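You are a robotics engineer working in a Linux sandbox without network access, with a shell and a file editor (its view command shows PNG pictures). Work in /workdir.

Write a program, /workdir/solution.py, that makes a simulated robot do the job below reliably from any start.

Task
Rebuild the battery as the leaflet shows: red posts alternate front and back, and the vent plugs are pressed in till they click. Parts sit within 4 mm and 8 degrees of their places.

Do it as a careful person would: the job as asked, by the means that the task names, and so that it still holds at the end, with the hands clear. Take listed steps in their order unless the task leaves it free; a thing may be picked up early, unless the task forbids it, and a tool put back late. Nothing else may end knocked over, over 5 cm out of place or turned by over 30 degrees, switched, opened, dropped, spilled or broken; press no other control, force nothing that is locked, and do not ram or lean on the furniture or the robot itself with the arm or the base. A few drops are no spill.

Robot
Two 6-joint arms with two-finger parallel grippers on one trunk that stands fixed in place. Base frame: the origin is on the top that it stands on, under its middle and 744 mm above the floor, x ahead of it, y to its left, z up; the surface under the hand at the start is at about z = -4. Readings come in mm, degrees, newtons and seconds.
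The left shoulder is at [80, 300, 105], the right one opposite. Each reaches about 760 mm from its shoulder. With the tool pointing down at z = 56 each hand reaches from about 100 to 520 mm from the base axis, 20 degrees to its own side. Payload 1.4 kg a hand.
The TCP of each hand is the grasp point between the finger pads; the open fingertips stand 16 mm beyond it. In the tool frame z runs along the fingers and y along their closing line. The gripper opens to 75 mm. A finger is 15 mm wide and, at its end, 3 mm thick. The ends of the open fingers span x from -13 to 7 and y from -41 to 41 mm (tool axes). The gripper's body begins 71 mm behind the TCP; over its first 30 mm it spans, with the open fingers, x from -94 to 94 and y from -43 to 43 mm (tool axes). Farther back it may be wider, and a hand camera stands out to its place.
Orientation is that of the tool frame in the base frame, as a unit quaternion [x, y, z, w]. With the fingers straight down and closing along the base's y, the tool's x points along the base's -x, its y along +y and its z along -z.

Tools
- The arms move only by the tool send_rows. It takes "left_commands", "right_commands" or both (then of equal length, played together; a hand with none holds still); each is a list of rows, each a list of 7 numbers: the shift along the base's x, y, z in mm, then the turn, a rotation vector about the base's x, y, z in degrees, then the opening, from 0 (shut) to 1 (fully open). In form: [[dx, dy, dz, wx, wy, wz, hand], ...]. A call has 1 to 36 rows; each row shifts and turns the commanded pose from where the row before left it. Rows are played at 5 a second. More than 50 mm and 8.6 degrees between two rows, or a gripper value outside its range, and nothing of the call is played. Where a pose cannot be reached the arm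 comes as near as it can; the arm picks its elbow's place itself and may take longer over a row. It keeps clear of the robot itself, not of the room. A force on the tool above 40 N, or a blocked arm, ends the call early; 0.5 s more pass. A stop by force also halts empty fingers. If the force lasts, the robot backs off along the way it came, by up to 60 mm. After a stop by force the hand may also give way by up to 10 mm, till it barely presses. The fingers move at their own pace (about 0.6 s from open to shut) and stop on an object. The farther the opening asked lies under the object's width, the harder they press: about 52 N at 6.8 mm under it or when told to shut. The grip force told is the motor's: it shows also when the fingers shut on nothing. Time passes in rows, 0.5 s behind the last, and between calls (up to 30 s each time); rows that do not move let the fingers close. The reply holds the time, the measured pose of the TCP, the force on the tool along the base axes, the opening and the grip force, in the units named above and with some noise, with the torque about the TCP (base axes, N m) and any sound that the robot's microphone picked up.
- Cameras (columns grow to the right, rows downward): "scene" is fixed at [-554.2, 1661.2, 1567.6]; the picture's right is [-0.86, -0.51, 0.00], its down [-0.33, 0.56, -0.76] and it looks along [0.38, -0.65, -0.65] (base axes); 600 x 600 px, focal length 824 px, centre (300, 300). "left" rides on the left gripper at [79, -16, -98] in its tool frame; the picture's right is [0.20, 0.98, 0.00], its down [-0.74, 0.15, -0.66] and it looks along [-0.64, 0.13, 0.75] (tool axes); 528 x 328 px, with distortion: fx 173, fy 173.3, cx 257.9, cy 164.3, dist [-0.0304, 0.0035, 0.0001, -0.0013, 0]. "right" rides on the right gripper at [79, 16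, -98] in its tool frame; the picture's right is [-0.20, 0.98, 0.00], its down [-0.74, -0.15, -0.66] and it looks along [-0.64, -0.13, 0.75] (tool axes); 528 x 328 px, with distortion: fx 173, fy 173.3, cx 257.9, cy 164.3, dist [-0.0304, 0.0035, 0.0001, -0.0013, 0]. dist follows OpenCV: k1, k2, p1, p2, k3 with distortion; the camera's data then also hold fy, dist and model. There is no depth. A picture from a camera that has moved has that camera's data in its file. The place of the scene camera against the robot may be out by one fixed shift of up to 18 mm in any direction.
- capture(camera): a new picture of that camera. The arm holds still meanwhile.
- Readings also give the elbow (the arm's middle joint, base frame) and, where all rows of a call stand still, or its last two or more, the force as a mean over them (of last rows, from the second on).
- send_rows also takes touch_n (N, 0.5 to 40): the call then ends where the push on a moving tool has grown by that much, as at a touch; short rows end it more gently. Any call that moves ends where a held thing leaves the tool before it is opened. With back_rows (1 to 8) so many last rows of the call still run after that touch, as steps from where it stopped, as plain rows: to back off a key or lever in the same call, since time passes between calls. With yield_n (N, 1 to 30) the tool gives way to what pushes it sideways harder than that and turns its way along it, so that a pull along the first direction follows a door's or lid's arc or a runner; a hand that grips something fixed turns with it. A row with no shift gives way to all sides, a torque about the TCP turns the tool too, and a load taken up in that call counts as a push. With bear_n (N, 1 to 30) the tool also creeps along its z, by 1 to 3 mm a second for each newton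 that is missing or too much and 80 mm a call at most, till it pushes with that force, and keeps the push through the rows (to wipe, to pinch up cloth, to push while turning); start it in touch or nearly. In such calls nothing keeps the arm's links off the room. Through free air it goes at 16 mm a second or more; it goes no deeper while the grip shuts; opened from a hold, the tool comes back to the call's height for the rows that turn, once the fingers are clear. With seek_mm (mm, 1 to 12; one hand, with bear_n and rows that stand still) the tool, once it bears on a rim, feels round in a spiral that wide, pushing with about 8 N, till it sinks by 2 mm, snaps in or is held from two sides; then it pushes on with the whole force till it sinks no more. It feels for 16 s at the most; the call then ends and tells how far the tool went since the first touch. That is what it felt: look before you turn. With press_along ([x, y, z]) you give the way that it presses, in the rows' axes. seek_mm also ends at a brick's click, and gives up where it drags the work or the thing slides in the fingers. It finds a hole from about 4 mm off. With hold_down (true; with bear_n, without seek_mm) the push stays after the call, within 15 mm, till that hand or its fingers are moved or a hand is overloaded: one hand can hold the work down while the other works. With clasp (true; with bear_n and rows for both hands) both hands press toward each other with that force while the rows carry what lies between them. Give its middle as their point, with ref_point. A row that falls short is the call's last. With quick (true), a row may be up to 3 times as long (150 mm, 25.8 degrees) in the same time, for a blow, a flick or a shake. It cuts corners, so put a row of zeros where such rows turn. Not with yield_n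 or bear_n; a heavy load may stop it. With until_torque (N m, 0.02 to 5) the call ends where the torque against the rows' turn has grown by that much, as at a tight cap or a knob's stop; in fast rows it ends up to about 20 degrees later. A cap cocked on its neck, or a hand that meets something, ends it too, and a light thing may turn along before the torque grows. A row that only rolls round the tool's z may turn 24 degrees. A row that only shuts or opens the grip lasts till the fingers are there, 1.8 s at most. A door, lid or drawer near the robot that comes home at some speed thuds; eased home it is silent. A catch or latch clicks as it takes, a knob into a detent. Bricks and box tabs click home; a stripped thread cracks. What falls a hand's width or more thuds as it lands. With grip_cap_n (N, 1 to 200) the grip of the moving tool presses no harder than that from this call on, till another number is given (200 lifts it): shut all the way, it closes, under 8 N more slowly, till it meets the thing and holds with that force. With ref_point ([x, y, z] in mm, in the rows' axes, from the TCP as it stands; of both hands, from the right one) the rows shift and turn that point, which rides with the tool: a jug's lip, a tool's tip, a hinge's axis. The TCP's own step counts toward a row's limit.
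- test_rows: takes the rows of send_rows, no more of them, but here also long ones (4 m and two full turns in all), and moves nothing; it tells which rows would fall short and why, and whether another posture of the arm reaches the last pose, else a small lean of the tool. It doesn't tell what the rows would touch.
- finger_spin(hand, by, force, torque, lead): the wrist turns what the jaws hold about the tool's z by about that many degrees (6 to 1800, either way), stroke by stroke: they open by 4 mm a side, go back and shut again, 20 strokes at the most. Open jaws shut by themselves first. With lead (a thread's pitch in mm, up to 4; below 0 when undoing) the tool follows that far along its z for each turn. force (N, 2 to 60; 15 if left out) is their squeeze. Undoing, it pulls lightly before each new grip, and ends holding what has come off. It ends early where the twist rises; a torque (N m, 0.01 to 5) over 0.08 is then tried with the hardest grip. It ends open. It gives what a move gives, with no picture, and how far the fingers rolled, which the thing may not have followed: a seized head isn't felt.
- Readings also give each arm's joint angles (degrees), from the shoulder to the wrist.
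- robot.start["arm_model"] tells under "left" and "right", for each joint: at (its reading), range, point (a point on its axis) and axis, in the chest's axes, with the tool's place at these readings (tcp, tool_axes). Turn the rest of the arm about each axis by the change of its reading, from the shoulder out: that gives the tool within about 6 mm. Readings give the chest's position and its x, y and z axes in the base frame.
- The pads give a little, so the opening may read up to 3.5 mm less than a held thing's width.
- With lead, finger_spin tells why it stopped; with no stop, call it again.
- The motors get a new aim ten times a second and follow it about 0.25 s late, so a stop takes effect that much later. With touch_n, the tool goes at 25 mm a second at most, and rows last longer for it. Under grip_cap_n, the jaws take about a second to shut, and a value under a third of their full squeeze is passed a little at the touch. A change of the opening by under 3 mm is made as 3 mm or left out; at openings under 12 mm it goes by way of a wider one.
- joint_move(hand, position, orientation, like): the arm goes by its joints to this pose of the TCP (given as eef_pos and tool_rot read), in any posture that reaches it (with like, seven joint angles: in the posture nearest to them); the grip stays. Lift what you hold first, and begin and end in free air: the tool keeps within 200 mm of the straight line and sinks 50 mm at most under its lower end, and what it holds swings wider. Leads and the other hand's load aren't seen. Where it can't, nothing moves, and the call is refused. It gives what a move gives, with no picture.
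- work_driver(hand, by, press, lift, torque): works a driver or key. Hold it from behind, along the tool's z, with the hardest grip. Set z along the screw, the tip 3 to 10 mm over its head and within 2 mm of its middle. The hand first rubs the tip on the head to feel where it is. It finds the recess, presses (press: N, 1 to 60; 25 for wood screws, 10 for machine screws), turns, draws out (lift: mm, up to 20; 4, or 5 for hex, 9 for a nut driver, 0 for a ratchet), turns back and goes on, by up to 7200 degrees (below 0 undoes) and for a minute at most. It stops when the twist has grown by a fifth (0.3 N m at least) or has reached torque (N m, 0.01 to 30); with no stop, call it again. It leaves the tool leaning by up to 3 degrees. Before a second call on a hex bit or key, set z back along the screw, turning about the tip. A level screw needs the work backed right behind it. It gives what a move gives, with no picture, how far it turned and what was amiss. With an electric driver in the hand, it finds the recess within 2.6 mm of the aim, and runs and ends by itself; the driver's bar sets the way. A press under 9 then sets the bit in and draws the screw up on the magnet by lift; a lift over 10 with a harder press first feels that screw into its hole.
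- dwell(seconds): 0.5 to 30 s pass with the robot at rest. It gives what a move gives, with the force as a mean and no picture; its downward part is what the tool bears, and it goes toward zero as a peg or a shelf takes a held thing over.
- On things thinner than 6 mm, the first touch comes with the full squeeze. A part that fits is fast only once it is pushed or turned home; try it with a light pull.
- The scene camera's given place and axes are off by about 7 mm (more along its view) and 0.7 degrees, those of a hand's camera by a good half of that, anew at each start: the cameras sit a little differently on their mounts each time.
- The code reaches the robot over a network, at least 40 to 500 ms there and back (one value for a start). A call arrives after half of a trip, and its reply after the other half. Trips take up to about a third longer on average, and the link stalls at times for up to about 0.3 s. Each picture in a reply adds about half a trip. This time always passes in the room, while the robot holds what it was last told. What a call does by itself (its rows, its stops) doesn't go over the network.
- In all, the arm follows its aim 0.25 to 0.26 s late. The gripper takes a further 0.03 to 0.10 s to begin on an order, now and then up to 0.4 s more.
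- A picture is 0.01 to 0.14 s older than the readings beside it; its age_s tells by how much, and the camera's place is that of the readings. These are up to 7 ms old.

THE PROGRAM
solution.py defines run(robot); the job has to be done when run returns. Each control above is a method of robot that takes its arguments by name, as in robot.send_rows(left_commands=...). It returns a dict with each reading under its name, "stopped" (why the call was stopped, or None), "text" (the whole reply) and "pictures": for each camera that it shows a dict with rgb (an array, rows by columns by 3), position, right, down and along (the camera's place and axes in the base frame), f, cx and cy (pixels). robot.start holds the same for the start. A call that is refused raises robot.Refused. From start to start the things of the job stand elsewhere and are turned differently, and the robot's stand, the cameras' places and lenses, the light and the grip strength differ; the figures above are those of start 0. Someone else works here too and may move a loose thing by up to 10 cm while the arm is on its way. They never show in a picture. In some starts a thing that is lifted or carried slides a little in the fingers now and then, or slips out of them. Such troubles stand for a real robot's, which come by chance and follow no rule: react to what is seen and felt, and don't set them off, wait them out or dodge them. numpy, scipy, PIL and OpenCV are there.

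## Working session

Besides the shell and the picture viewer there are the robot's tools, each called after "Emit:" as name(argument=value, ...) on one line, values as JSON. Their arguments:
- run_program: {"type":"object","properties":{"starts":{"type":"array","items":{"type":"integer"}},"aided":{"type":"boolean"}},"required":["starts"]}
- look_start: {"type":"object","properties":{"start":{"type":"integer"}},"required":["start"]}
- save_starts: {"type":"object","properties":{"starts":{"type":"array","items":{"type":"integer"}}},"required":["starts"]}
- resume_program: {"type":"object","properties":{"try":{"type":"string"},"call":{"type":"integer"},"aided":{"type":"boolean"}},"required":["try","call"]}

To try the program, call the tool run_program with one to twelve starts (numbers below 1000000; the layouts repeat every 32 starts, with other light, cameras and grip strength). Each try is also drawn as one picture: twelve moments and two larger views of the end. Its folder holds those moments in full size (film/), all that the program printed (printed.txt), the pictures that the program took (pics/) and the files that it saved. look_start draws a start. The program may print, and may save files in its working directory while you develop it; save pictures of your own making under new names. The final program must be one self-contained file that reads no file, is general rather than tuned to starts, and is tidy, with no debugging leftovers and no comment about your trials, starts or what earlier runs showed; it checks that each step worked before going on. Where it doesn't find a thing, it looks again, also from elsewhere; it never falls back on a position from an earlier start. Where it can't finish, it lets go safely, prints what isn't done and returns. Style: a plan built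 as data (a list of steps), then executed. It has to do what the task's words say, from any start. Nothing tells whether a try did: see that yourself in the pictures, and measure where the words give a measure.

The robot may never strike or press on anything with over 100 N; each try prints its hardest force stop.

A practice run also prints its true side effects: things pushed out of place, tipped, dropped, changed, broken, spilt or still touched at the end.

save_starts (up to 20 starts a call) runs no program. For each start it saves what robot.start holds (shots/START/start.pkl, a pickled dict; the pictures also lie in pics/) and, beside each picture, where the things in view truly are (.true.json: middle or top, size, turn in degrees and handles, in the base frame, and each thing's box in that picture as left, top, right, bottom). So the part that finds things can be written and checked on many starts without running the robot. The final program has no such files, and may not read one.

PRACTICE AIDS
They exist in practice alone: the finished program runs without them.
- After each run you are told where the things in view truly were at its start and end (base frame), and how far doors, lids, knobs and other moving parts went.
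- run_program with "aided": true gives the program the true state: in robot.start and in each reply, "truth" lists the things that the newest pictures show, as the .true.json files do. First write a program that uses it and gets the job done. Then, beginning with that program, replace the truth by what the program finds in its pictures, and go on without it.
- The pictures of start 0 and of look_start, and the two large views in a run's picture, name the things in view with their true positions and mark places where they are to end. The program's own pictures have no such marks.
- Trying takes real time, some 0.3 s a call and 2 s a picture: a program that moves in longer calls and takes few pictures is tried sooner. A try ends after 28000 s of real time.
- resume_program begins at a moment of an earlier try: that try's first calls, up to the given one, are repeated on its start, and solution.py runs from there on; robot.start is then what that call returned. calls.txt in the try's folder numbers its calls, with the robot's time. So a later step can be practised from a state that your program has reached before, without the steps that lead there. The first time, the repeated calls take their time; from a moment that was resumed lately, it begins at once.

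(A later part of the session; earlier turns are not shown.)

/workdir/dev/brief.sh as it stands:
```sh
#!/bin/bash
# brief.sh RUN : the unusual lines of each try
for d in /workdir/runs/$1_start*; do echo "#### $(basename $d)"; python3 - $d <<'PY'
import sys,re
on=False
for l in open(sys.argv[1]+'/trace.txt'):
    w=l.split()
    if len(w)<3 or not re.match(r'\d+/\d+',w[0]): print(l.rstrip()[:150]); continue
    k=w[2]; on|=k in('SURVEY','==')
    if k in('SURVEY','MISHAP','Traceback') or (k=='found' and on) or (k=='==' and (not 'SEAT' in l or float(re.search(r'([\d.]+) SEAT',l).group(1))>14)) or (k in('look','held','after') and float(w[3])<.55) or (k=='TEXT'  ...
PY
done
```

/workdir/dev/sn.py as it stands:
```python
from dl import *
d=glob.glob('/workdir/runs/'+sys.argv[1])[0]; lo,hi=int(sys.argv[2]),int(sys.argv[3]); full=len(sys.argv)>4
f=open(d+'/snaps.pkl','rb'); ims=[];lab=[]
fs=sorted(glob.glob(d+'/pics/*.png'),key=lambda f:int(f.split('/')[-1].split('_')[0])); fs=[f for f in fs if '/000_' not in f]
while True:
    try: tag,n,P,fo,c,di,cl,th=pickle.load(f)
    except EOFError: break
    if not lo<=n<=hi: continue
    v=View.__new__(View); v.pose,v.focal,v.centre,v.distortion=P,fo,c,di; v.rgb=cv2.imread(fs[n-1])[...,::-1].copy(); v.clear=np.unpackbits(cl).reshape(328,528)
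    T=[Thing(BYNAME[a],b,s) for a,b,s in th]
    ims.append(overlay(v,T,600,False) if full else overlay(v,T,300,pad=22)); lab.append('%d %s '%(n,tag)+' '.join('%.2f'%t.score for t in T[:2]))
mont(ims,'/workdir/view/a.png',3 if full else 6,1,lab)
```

Emit:
run_program(starts=[13,14,18,12,7,0], aided=true)

```text
start 13: the program ran to its end; ended at 1259 s after 639 calls; force stops 0; side effects: none; picture: runs/025_start13/film.png
truly, at the start (base frame, mm): lead plate pack middle [498.0, 361.0, 10.0], turned -133.0 degrees; lead plate pack middle [207.0, 384.0, 53.0], turned 58.0 degrees; lead plate pack middle [634.0, 611.0, 53.0], turned -137.0 degrees; lead plate pack middle [502.0, 226.0, 53.0], turned 19.0 degrees; battery lid middle [445.0, -14.0, 24.0], turned -99.0 degrees; lead link middle [316.0, 146.0, 8.0], turned -134.0 degrees; lead link middle [108.0, -44.0, 4.0], turned 68.0 degrees; lead link middle [233.0, 28.0, 7.0], turned -75.0 degrees; lead link middle [285.0, 0.0, 10.0], turned -5.0 degrees; plus terminal cover middle [402.0, -208.0, 9.0], turned -132.0 degrees; vent plug middle [368.0, 100.0, 17.0], turned 81.0 degrees; vent plug middle [362.0, 61.0, 17.0], turned 81.0 degrees; vent plug middle [355.0, 21.0, 17.0], turned 81.0 degrees; vent plug middle [349.0, -18.0, 17.0], turned 81.0 degrees; vent plug middle [342.0, -58.0, 17.0], turned 81.0 degrees; vent plug middle [307.0, -138.0, 9.0], turned 9.0 degrees
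truly, at the end (base frame, mm): lead plate pack middle [366.0, 268.0, 59.0], turned 81.0 degrees; lead plate pack middle [356.0, 211.0, 59.0], turned 81.0 degrees; lead plate pack middle [370.0, 296.0, 59.0], turned -99.0 degrees; lead plate pack middle [360.0, 239.0, 59.0], turned -99.0 degrees; lead plate pack middle [374.0, 324.0, 59.0], turned 81.0 degrees; battery lid middle [368.0, 282.0, 96.0], turned -99.0 degrees; lead link middle [338.0, 258.0, 104.0], turned -100.0 degrees; lead link middle [383.0, 221.0, 104.0], turned 81.0 degrees; lead link middle [392.0, 278.0, 104.0], turned 81.0 degrees; lead link middle [402.0, 334.0, 104.0], turned 81.0 degrees; lead link middle [347.0, 314.0, 104.0], turned 81.0 degrees; plus terminal cover middle [355.0, 358.0, 109.0], turned -73.0 degrees; vent plug middle [379.0, 353.0, 110.0], turned 71.0 degrees; vent plug middle [375.0, 325.0, 110.0], turned 161.0 degrees; vent plug middle [370.0, 296.0, 110.0], turned 161.0 degrees; vent plug middle [365.0, 267.0, 110.0], turned 161.0 degrees
plate pack of cell 1: it doesn't sit right in the fingers
plate pack of cell 6: the fingers don't get round it
left 0 cpu 121 MB 370

start 14: the program ran to its end; ended at 942 s after 528 calls; force stops 0; side effects: none; picture: runs/025_start14/film.png
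truly, at the start (base frame, mm): lead plate pack middle [369.0, 538.0, 48.0], turned 90.0 degrees; lead plate pack middle [412.0, 450.0, 48.0], turned 94.0 degrees; lead plate pack middle [98.0, 39.0, 48.0], turned -126.0 degrees; lead plate pack middle [250.0, 293.0, 56.0], turned -165.0 degrees; lead plate pack middle [-8.0, 173.0, 48.0], turned 129.0 degrees; lead plate pack middle [385.0, 127.0, 48.0], turned 140.0 degrees; battery lid middle [448.0, -116.0, 19.0], turned -75.0 degrees; lead link middle [112.0, -45.0, -1.0], turned 110.0 degrees; lead link middle [192.0, -24.0, -1.0], turned -171.0 degrees; lead link middle [187.0, -182.0, -1.0], turned -171.0 degrees; lead link middle [268.0, -264.0, 3.0], turned 7.0 degrees; lead link middle [88.0, -127.0, -1.0], turned 3.0 degrees; plus terminal cover middle [529.0, -64.0, 4.0], turned -100.0 degrees; vent plug middle [332.0, -44.0, 12.0], turned 105.0 degrees; vent plug middle [342.0, -83.0, 12.0], turned 105.0 degrees; vent plug middle [352.0, -121.0, 12.0], turned 105.0 degrees
truly, at the end (base frame, mm): lead plate pack middle [261.0, 108.0, 54.0], turned 106.0 degrees; lead plate pack middle [275.0, 51.0, 54.0], turned 105.0 degrees; lead plate pack middle [253.0, 136.0, 54.0], turned -75.0 degrees; lead plate pack middle [237.0, 192.0, 54.0], turned -74.0 degrees; lead plate pack middle [269.0, 80.0, 54.0], turned -75.0 degrees; lead plate pack middle [245.0, 164.0, 54.0], turned 105.0 degrees; battery lid middle [256.0, 123.0, 91.0], turned -75.0 degrees; lead link middle [224.0, 144.0, 99.0], turned 106.0 degrees; lead link middle [264.0, 184.0, 99.0], turned -74.0 degrees; lead link middle [240.0, 88.0, 99.0], turned -75.0 degrees; lead link middle [296.0, 72.0, 99.0], turned 105.0 degrees; lead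 link middle [280.0, 128.0, 99.0], turned 106.0 degrees; plus terminal cover middle [213.0, 185.0, 104.0], turned -86.0 degrees; vent plug middle [236.0, 193.0, 105.0], turned -107.0 degrees; vent plug middle [244.0, 165.0, 105.0], turned -173.0 degrees; vent plug middle [252.0, 137.0, 105.0], turned 119.0 degrees
link of cells 5 and 6: it is not where it was
left 0 cpu 109 MB 373

start 18: the program ran to its end; ended at 1106 s after 617 calls; force stops 0; side effects: none; picture: runs/025_start18/film.png
truly, at the start (base frame, mm): lead plate pack middle [36.0, 544.0, 50.0], turned 127.0 degrees; lead plate pack middle [235.0, 695.0, 58.0], turned -88.0 degrees; lead plate pack middle [150.0, 448.0, 50.0], turned -44.0 degrees; lead plate pack middle [501.0, 728.0, 50.0], turned -9.0 degrees; lead plate pack middle [466.0, 615.0, 7.0], turned -2.0 degrees; lead plate pack middle [165.0, 528.0, 50.0], turned 73.0 degrees; battery lid middle [483.0, 122.0, 18.0], turned -155.0 degrees; lead link middle [397.0, 367.0, 0.0], turned 19.0 degrees; lead link middle [380.0, 282.0, 6.0], turned 113.0 degrees; lead link middle [445.0, 250.0, 6.0], turned -95.0 degrees; lead link middle [176.0, 302.0, 0.0], turned 40.0 degrees; lead link middle [71.0, 171.0, 0.0], turned 53.0 degrees; plus terminal cover middle [104.0, 110.0, 6.0], turned 160.0 degrees; vent plug middle [380.0, 422.0, 5.0], turned 31.0 degrees; vent plug middle [332.0, 215.0, 13.0], turned 93.0 degrees; vent plug middle [334.0, 175.0, 13.0], turned 93.0 degrees
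truly, at the end (base frame, mm): lead plate pack middle [285.0, 476.0, 55.0], turned 93.0 degrees; lead plate pack middle [288.0, 448.0, 55.0], turned -86.0 degrees; lead plate pack middle [289.0, 419.0, 55.0], turned 93.0 degrees; lead plate pack middle [291.0, 389.0, 55.0], turned -86.0 degrees; lead plate pack middle [292.0, 361.0, 55.0], turned 94.0 degrees; lead plate pack middle [283.0, 504.0, 55.0], turned -86.0 degrees; battery lid middle [288.0, 433.0, 93.0], turned -87.0 degrees; lead link middle [309.0, 492.0, 100.0], turned 94.0 degrees; lead link middle [262.0, 461.0, 100.0], turned 93.0 degrees; lead link middle [313.0, 435.0, 100.0], turned -86.0 degrees; lead link middle [316.0, 377.0, 100.0], turned 93.0 degrees; lead link middle [265.0, 403.0, 100.0], turned -87.0 degrees; plus terminal cover middle [258.0, 503.0, 106.0], turned -62.0 degrees; vent plug middle [284.0, 505.0, 106.0], turned 126.0 degrees; vent plug middle [286.0, 476.0, 106.0], turned 7.0 degrees; vent plug middle [288.0, 447.0, 106.0], turned -173.0 degrees
plate pack of cell 4: it doesn't go in
link of cells 3 and 4: the fingers don't get round it
left 0 cpu 123 MB 372

start 12: the program ran to its end; ended at 2208 s after 1094 calls; force stops 0; side effects: none; picture: runs/025_start12/film.png
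truly, at the start (base frame, mm): lead plate pack middle [183.0, 211.0, 54.0], turned 98.0 degrees; lead plate pack middle [532.0, 383.0, 54.0], turned -179.0 degrees; lead plate pack middle [449.0, 208.0, 54.0], turned -27.0 degrees; lead plate pack middle [190.0, 311.0, 54.0], turned -75.0 degrees; lead plate pack middle [436.0, 86.0, 54.0], turned -161.0 degrees; battery lid middle [423.0, -178.0, 25.0], turned -94.0 degrees; lead link middle [131.0, 35.0, 5.0], turned 154.0 degrees; lead link middle [226.0, -217.0, 11.0], turned 177.0 degrees; lead link middle [436.0, 11.0, 5.0], turned 142.0 degrees; lead link middle [200.0, 83.0, 5.0], turned -89.0 degrees; lead link middle [110.0, -64.0, 5.0], turned 50.0 degrees; plus terminal cover middle [263.0, -74.0, 16.0], turned 136.0 degrees; vent plug middle [333.0, -6.0, 10.0], turned 5.0 degrees; vent plug middle [333.0, -112.0, 18.0], turned 86.0 degrees; vent plug middle [330.0, -152.0, 18.0], turned 86.0 degrees; vent plug middle [328.0, -192.0, 18.0], turned 86.0 degrees
truly, at the end (base frame, mm): lead plate pack middle [321.0, 152.0, 60.0], turned 87.0 degrees; lead plate pack middle [312.0, 36.0, 60.0], turned 87.0 degrees; lead plate pack middle [323.0, 181.0, 60.0], turned -94.0 degrees; lead plate pack middle [315.0, 66.0, 60.0], turned -94.0 degrees; lead plate pack middle [317.0, 94.0, 60.0], turned 86.0 degrees; lead plate pack middle [318.0, 124.0, 60.0], turned -94.0 degrees; battery lid middle [317.0, 109.0, 97.0], turned -94.0 degrees; lead link middle [342.0, 107.0, 105.0], turned -93.0 degrees; lead link middle [339.0, 49.0, 105.0], turned -94.0 degrees; lead link middle [296.0, 140.0, 105.0], turned 85.0 degrees; lead link middle [346.0, 165.0, 105.0], turned 84.0 degrees; lead link middle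 [291.0, 82.0, 105.0], turned -96.0 degrees; plus terminal cover middle [263.0, -74.0, 16.0], turned 136.0 degrees; vent plug middle [141.0, -102.0, 10.0], turned 164.0 degrees; vent plug middle [322.0, 182.0, 111.0], turned 127.0 degrees; vent plug middle [320.0, 153.0, 111.0], turned -10.0 degrees
plate pack of cell 4: it doesn't go in
vent plug of cell 5: it is not where it was
vent plug of cell 5: the fingers did not close on it
vent plug of cell 5: the fingers did not close on it
vent plug of cell 5: it doesn't go in
vent plug of cell 5: it doesn't sit right in the fingers
vent plug of cell 5: it doesn't go in
vent plug of cell 5: it is not where it was
left 3 cpu 191 MB 379

start 7: the program ran to its end; ended at 1957 s after 1044 calls; force stops 0; side effects: none; picture: runs/025_start7/film.png
truly, at the start (base frame, mm): lead plate pack middle [73.0, -136.0, 52.0], turned -99.0 degrees; lead plate pack middle [478.0, -48.0, 18.0], turned 178.0 degrees; lead plate pack middle [404.0, -135.0, 52.0], turned 97.0 degrees; lead plate pack middle [314.0, 63.0, 60.0], turned -41.0 degrees; lead plate pack middle [407.0, 19.0, 60.0], turned 92.0 degrees; lead plate pack middle [383.0, -320.0, 52.0], turned -171.0 degrees; battery lid middle [457.0, -576.0, 21.0], turned 0.0 degrees; lead link middle [126.0, -251.0, 3.0], turned 105.0 degrees; lead link middle [405.0, -229.0, 3.0], turned 158.0 degrees; lead link middle [277.0, -481.0, 9.0], turned 92.0 degrees; lead link middle [141.0, -402.0, 3.0], turned 99.0 degrees; lead link middle [510.0, -494.0, 3.0], turned -155.0 degrees; plus terminal cover middle [379.0, -654.0, 14.0], turned -162.0 degrees; vent plug middle [292.0, -361.0, 10.0], turned -48.0 degrees; vent plug middle [310.0, -468.0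, 16.0], turned 91.0 degrees; vent plug middle [310.0, -508.0, 16.0], turned 91.0 degrees
truly, at the end (base frame, mm): lead plate pack middle [276.0, -233.0, 58.0], turned -89.0 degrees; lead plate pack middle [279.0, -320.0, 58.0], turned 91.0 degrees; lead plate pack middle [277.0, -205.0, 58.0], turned 91.0 degrees; lead plate pack middle [278.0, -291.0, 58.0], turned -89.0 degrees; lead plate pack middle [277.0, -262.0, 58.0], turned 91.0 degrees; lead plate pack middle [275.0, -176.0, 58.0], turned -89.0 degrees; battery lid middle [277.0, -249.0, 95.0], turned 91.0 degrees; lead link middle [126.0, -251.0, 3.0], turned 105.0 degrees; lead link middle [301.0, -190.0, 103.0], turned 91.0 degrees; lead link middle [302.0, -247.0, 103.0], turned 91.0 degrees; lead link middle [251.0, -219.0, 103.0], turned 90.0 degrees; lead link middle [253.0, -276.0, 103.0], turned 93.0 degrees; plus terminal cover middle [379.0, -654.0, 14.0], turned -162.0 degrees; vent plug middle [310.0, -468.0, 16.0], turned 91.0 degrees; vent plug middle [310.0, -508.0, 16.0], turned 91.0 degrees; vent plug middle [311.0, -548.0, 16.0], turned 91.0 degrees
plate pack of cell 6: stopped in row 10 (left hand): the held thing left the tool
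link of cells 5 and 6: the arm fell short
link of cells 5 and 6: the arm fell short
link of cells 5 and 6: the arm fell short
link of cells 5 and 6: the arm fell short
link of cells 5 and 6: the arm fell short
link of cells 5 and 6: the arm fell short
link of cells 5 and 6: the arm fell short
link of cells 5 and 6: the arm fell short
link of cells 5 and 6: the arm fell short
link of cells 5 and 6: the arm fell short
left 8 cpu 203 MB 379

start 0: the program ran to its end; ended at 1065 s after 540 calls; force stops 0; side effects: none; picture: runs/025_start0/film.png
truly, at the start (base frame, mm): lead plate pack middle [338.0, 575.0, 51.0], turned 81.0 degrees; lead plate pack middle [449.0, 280.0, 51.0], turned -58.0 degrees; lead plate pack middle [607.0, 466.0, 51.0], turned 49.0 degrees; lead plate pack middle [385.0, 508.0, 59.0], turned -93.0 degrees; lead plate pack middle [381.0, 446.0, 59.0], turned -93.0 degrees; battery lid middle [429.0, -180.0, 18.0], turned 149.0 degrees; lead link middle [399.0, 44.0, 8.0], turned 176.0 degrees; lead link middle [414.0, 135.0, 2.0], turned 100.0 degrees; lead link middle [96.0, 16.0, 2.0], turned 57.0 degrees; plus terminal cover middle [164.0, 99.0, 7.0], turned -153.0 degrees; vent plug middle [314.0, -52.0, 15.0], turned 85.0 degrees; vent plug middle [310.0, -92.0, 15.0], turned 85.0 degrees; vent plug middle [307.0, -132.0, 15.0], turned 85.0 degrees; vent plug middle [288.0, -231.0, 5.0], turned 175.0 degrees; blue plug middle [381.0, -328.0, 2.0], turned -95.0 degrees; blue plug middle [377.0, -370.0, 2.0], turned -95.0 degrees
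truly, at the end (base frame, mm): lead plate pack middle [311.0, 252.0, 57.0], turned 85.0 degrees; lead plate pack middle [314.0, 281.0, 57.0], turned -95.0 degrees; lead plate pack middle [304.0, 165.0, 57.0], turned -94.0 degrees; lead plate pack middle [306.0, 194.0, 57.0], turned 85.0 degrees; lead plate pack middle [307.0, 224.0, 57.0], turned -95.0 degrees; lead plate pack middle [300.0, 138.0, 57.0], turned 85.0 degrees; battery lid middle [307.0, 209.0, 94.0], turned -95.0 degrees; lead link middle [331.0, 207.0, 102.0], turned 85.0 degrees; lead link middle [284.0, 240.0, 102.0], turned -96.0 degrees; lead link middle [328.0, 150.0, 102.0], turned -97.0 degrees; lead link middle [337.0, 264.0, 102.0], turned -95.0 degrees; lead link middle [280.0, 182.0, 102.0], turned 85.0 degrees; plus terminal cover middle [288.0, 283.0, 107.0], turned -68.0 degrees; vent plug middle [313.0, 281.0, 108.0], turned 131.0 degrees; vent plug middle [311.0, 252.0, 108.0], turned -34.0 degrees; vent plug middle [308.0, 223.0, 108.0], turned -56.0 degrees
left 0 cpu 104 MB 380
```

```bash
cd /workdir/dev; ./brief.sh 025 | sed 's/vent plug of cell/plug/; s/link of cells/link/; s/hand out of reach, approached as far as the arm can//' | awk '/start12/,/start13/' | cut -c1-130; ./brief.sh 025 | awk '/start7/,0' | sed 's/link of cells/link/; s/hand out of reach, approached as far as the arm can//' | grep -v "MISHAP the arm\|found" | cut -c1-140 | head -22
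```

```text
#### 025_start12
97/64 t79 SURVEY 20 matched 18 rms [0.3 0.6 0.4] cpu 75 low [] 
169/78 t255 == pack 4 left [184.3 310.9 55.4] w23 tilt 9>10 2.01 relay part 0>0 
209/86 t336 held 0.54 [-0.8 0.3 0.3 -0.3 -0.8 0.3] T[4.7 5.3 0.7] t5/0 23.90 
223/88 t367 MISHAP it doesn't go in 
232/89 t384 == pack 4 left [187.5 476.3 55.3] w23 tilt 0>0 0.73 relay part 0>0 
258/95 t437 held 0.48 [-0.7 0.0 -0.0 0.5 0.2 0.4] T[-1.2 -0.2 -5.8] t2/0 23.90 
288/101 t494 == pack 6 left [526.3 383.7 55.4] w59 tilt 29>29 7.61 posts part 0>0 
430/126 t799 held 0.52 [-0.8 -0.1 0.3 0.5 0.9 0.5] T[-0.7 0.6 0.2] t0/1 14.80 
529/135 t1010 == plug 5 right [ 324.5 -335.0 12.9] w17 tilt 29>35 4.66 relay part 180>115 
533/137 t1028 == plug 5 right [ 324.2 -335.3 13.1] w17 tilt 33>45 7.30 relay part 168>90 
537/139 t1049 == plug 5 right [ 323.7 -335.4 12.5] w17 tilt 22>42 4.99 relay part 179>115 
580/155 t1136 found plug [429.8 18.8 8.4] 91.11 0.69 
580/155 t1136 == plug 5 left [429.8 18.8 8.4] w17 tilt 15>14 1.84 relay part 90>90 
629/171 t1244 found plug [192.6 160.3 8.5] 96.88 0.72 
629/171 t1244 == plug 5 left [192.6 160.3 8.5] w17 tilt 6>0 0.92 relay part 96>90 
674/187 t1339 found plug [192.9 183.8 10.6] 73.64 0.67 
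678/188 t1357 look 0.01 [-1.8 -1.5 -0.0 -2.2 6.1 4.4] 
678/188 t1357 MISHAP it is not where it was 
708/202 t1400 found plug [189.6 107.7 11.2] 41.59 0.61 
719/203 t1437 MISHAP the fingers did not close on it 
749/217 t1486 found plug [194.3 104.0 11.5] 82.10 0.72 
749/217 t1486 == plug 5 right [194.3 104.0 11.5] w17 tilt 44>37 14.34 SEAT part 82>0 
761/219 t1529 MISHAP the fingers did not close on it 
791/233 t1575 found plug [194.8 101.8 9.7] 98.02 0.71 
791/233 t1575 == plug 5 right [194.8 101.8 9.7] w17 tilt 15>7 4.47 relay part 98>90 
837/249 t1666 found plug [128.7 -64.0 8.4] 92.11 0.71 
837/249 t1666 == plug 5 right [128.7 -64.0 8.4] w17 tilt 30>60 17.41 SEAT part 90>0 
911/262 t1831 MISHAP it doesn't go in 
919/263 t1848 == plug 5 right [230.0 120.0 8.8] w17 tilt 29>60 18.02 SEAT part 89>0 
921/264 t1852 == plug 5 right [237.1 116.5 8.6] w17 tilt 30>60 18.19 SEAT part 90>0 
931/266 t1877 held 0.48 [-1.4 0.6 -0.2 0.1 -1.1 1.8] 16.70 
937/267 t1889 held 0.48 [-1.0 -0.2 1.0 -0.4 -0.6 0.6] 16.70 
947/269 t1910 held 0.53 [-0.1 -0.2 1.1 0.1 -0.6 -1.0] 16.70 
960/270 t1932 held 0.43 [-3.6 0.5 -6.4 1.7 4.1 -1.3] 17.10 
960/270 t1932 MISHAP it doesn't sit right in the fingers 
969/271 t1946 == plug 5 right [328.6 -5.0 10.4] w17 tilt 44>19 11.24 relay part 179>115 
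1012/287 t2028 found plug [ 130.5 -117.8 10.1] 35.99 0.65 T[ 2.8 1.7 -1.1] t90/35 
1016/288 t2047 look 0.53 [-2.2 0.7 0.1 -8.1 1.3 9.9] T[ 5.0 1.1 -1.2] t90/43 
1080/300 t2178 MISHAP it doesn't go in 
1090/302 t2196 look 0.37 [ 1.5 11.3 -0.1 -5.1 -3.8 1.3] T[5.7 6.6 0.6] t180/6 
1090/302 t2196 MISHAP it is not where it was 
#### 025_start13
#### 025_start7
97/64 t101 SURVEY 20 matched 17 rms [0.4 0.5 0.4] cpu 78 low [('case', np.float64(0.51))] 
187/84 t322 == pack 6 left [477.7 -47.3 21.2] w59 tilt 39>29 11.64 posts part 80>90 
197/86 t351 MISHAP stopped in row 10 (left hand): the held thing left the tool 
230/100 t411 == pack 6 right [ 317.1 -100.5 28.2] w9 tilt 24>75 25.53 posts part 98>0 
298/113 t565 held 0.48 [-0.4 0.7 0.3 -0.2 3.8 0.3] T[-0.6 -0.3 0.7] t1/4 43.90 
356/123 t690 == link 5 and 6 left [ 125.4 -250.5 4.8] w16 tilt 21>14 55.40 relay part 0>0 
360/124 t703 TEXT left : row 2 (row 2: the arm would meet the robot's body; short by 7.0 mm and 1.0 degrees) 
493/202 t884 == link 5 and 6 left [ 125.7 -250.5 5.0] w16 tilt 21>14 59.25 relay part 0>0 
499/203 t923 TEXT left : row 2 (row 2: the arm would meet the robot's body; short by 7.0 mm and 1.0 degrees) 
531/217 t983 == link 5 and 6 left [ 125.5 -250.3 4.9] w16 tilt 21>14 68.41 relay part 0>0 
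537/218 t1011 TEXT left : row 2 (row 2: the arm would meet the robot's body; short by 8.0 mm and 2.0 degrees) 
669/296 t1190 == link 5 and 6 left [ 125.7 -250.5 5.2] w16 tilt 21>14 76.97 relay part 0>0 
675/297 t1228 TEXT left : row 2 (row 2: the arm would meet the robot's body; short by 6.0 mm and 1.0 degrees) 
708/311 t1290 == link 5 and 6 left [ 125.7 -250.8 4.7] w16 tilt 21>14 87.04 relay part 0>0 
714/312 t1317 TEXT left : row 2 (row 2: the arm would meet the robot's body; short by 10.0 mm and 2.0 degrees) 
747/326 t1376 == link 5 and 6 left [ 125.3 -250.0 4.7] w16 tilt 21>14 92.44 relay part 0>0 
753/327 t1402 TEXT left : row 2 (row 2: the arm would meet the robot's body; short by 7.0 mm and 1.0 degrees) 
786/341 t1462 == link 5 and 6 left [ 125.3 -250.4 4.7] w16 tilt 21>14 102.02 relay part 0>0 
792/342 t1488 TEXT left : row 2 (row 2: the arm would meet the robot's body; short by 8.0 mm and 2.0 degrees) 
825/356 t1548 == link 5 and 6 left [ 125.4 -250.3 5.0] w16 tilt 21>14 109.46 relay part 0>0 
831/357 t1575 TEXT left : row 2 (row 2: the arm would meet the robot's body; short by 8.0 mm and 2.0 degrees) 
```

```bash
cd /workdir/dev; grep -h "== vent.*SEAT\|caught\|DONE vent\|MISHAP" ../runs/01[89]*/trace.txt ../runs/02[235]*/trace.txt | awk '/== vent/{match($0,/tilt [0-9]+>[0-9]+/); t=substr($0,RSTART+5,RLENGTH-5); split(t,a,">"); n=0; on=(a[2]>32)} /caught/{n++} /DONE|MISHAP/{if(on) printf "%s:%d%s ", t,n,($3=="DONE"?"ok":"X"); on=0}'; echo; awk -F/ '$1>=837 && $1<=911' ../runs/025_start12/trace.txt | grep -v "settle\|base\|lowered" | sed 's/  */ /g' | cut -c1-120 | head -40; python3 sn.py 025_start12 250 255 full
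```

```text
34>59:0ok 45>45:0ok 45>45:0ok 45>45:0ok 28>45:0X 30>60:12X 30>60:4X 
837/249 t1666 recheck cover [259.3 -73.4 17.1] 0.81
837/249 t1666 found plug [128.7 -64.0 8.4] 92.11 0.71 
837/249 t1666 == vent plug of cell 5 right [128.7 -64.0 8.4] w17 tilt 30>60 17.41 SEAT part 90>0
840/250 t1683 look 0.80 [ 0.6 -0.3 0.3 0.7 1.0 -1.3] 
844/250 t1693 at grasp [-0.0 -0.1 0.6 0.1 0.0 -0.0]
845/250 t1694 width 16.30 [ 0.3 0.2 0.6 0.2 0.0 -0.0] 49.60
850/251 t1706 held 0.58 [-1.6 0.4 1.6 -0.2 -5.1 -0.3] 16.30
854/251 t1716 caught [0.0 0.0] [ 2.0 -0.6 8.9] [ 1.5 -0.3]
856/252 t1718 held 0.65 [-0.4 0.2 0.0 0.3 0.2 -1.1] 16.30
859/252 t1726 caught [-1.8 0.3] [1.5 1.4 9.3] [ 2.3 -0.5]
861/253 t1728 held 0.66 [ 0.0 -0.0 0.1 0.1 0.2 -0.3] 16.30
865/253 t1738 caught [-3.0 0.5] [-0.8 1.5 9.1] [ 1.9 -0.4]
867/254 t1740 held 0.68 [-0.0 -0.0 0.0 -0.0 -0.4 0.1] 16.30
869/254 t1746 caught [-2.6 -0.9] [0.0 0.1 9.3] [ 2.3 -0.5]
871/255 t1748 held 0.68 [-0.1 -0.0 0.1 0.0 -0.3 -0.2] 16.30
875/255 t1758 caught [-3.6 -0.5] [-2.3 -0.9 9.4] [ 2.5 -0.5]
877/256 t1761 held 0.65 [ 0.0 0.1 -0.1 0.1 0.1 -0.2] 16.30
880/256 t1768 caught [-4.5 1.1] [-2.4 2.0 9.6] [ 2.9 -0.6]
882/257 t1771 held 0.70 [ 0.0 -0.0 -0.2 0.0 0.2 -0.1] 16.30
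886/257 t1781 caught [-5.1 0.2] [-2.0 0.7 9.3] [ 2.2 -0.4]
888/258 t1783 held 0.67 [ 0.1 -0.0 0.1 -0.1 -0.3 0.3] 16.30
890/258 t1788 caught [-1.3 3.0] [0.9 5.0 9.5] [ 2.8 -0.6]
892/259 t1791 held 0.72 [ 0.1 0.1 -0.3 -0.0 0.3 0.1] 16.30
896/259 t1801 caught [-2.4 3.1] [-0.5 4.4 9.3] [ 2.2 -0.4]
898/260 t1803 held 0.70 [ 0.0 0.0 -0.0 0.1 -0.0 -0.4] 16.30
900/260 t1808 caught [-4.5 -1.2] [-1.8 0.3 9.3] [ 2.3 -0.5]
902/261 t1811 held 0.65 [ 0.0 0.0 0.0 0.1 -0.0 -0.4] 16.30
905/261 t1818 caught [-4.5 2.4] [-2.3 3.9 9.2] [ 2.1 -0.4]
907/262 t1821 held 0.66 [ 0.0 -0.1 0.0 -0.0 -0.1 0.1] 16.30
911/262 t1831 caught [-1.5 -2.5] [-0.0 -1.8 9.4] [ 2.5 -0.5]
911/262 t1831 MISHAP it doesn't go in
```

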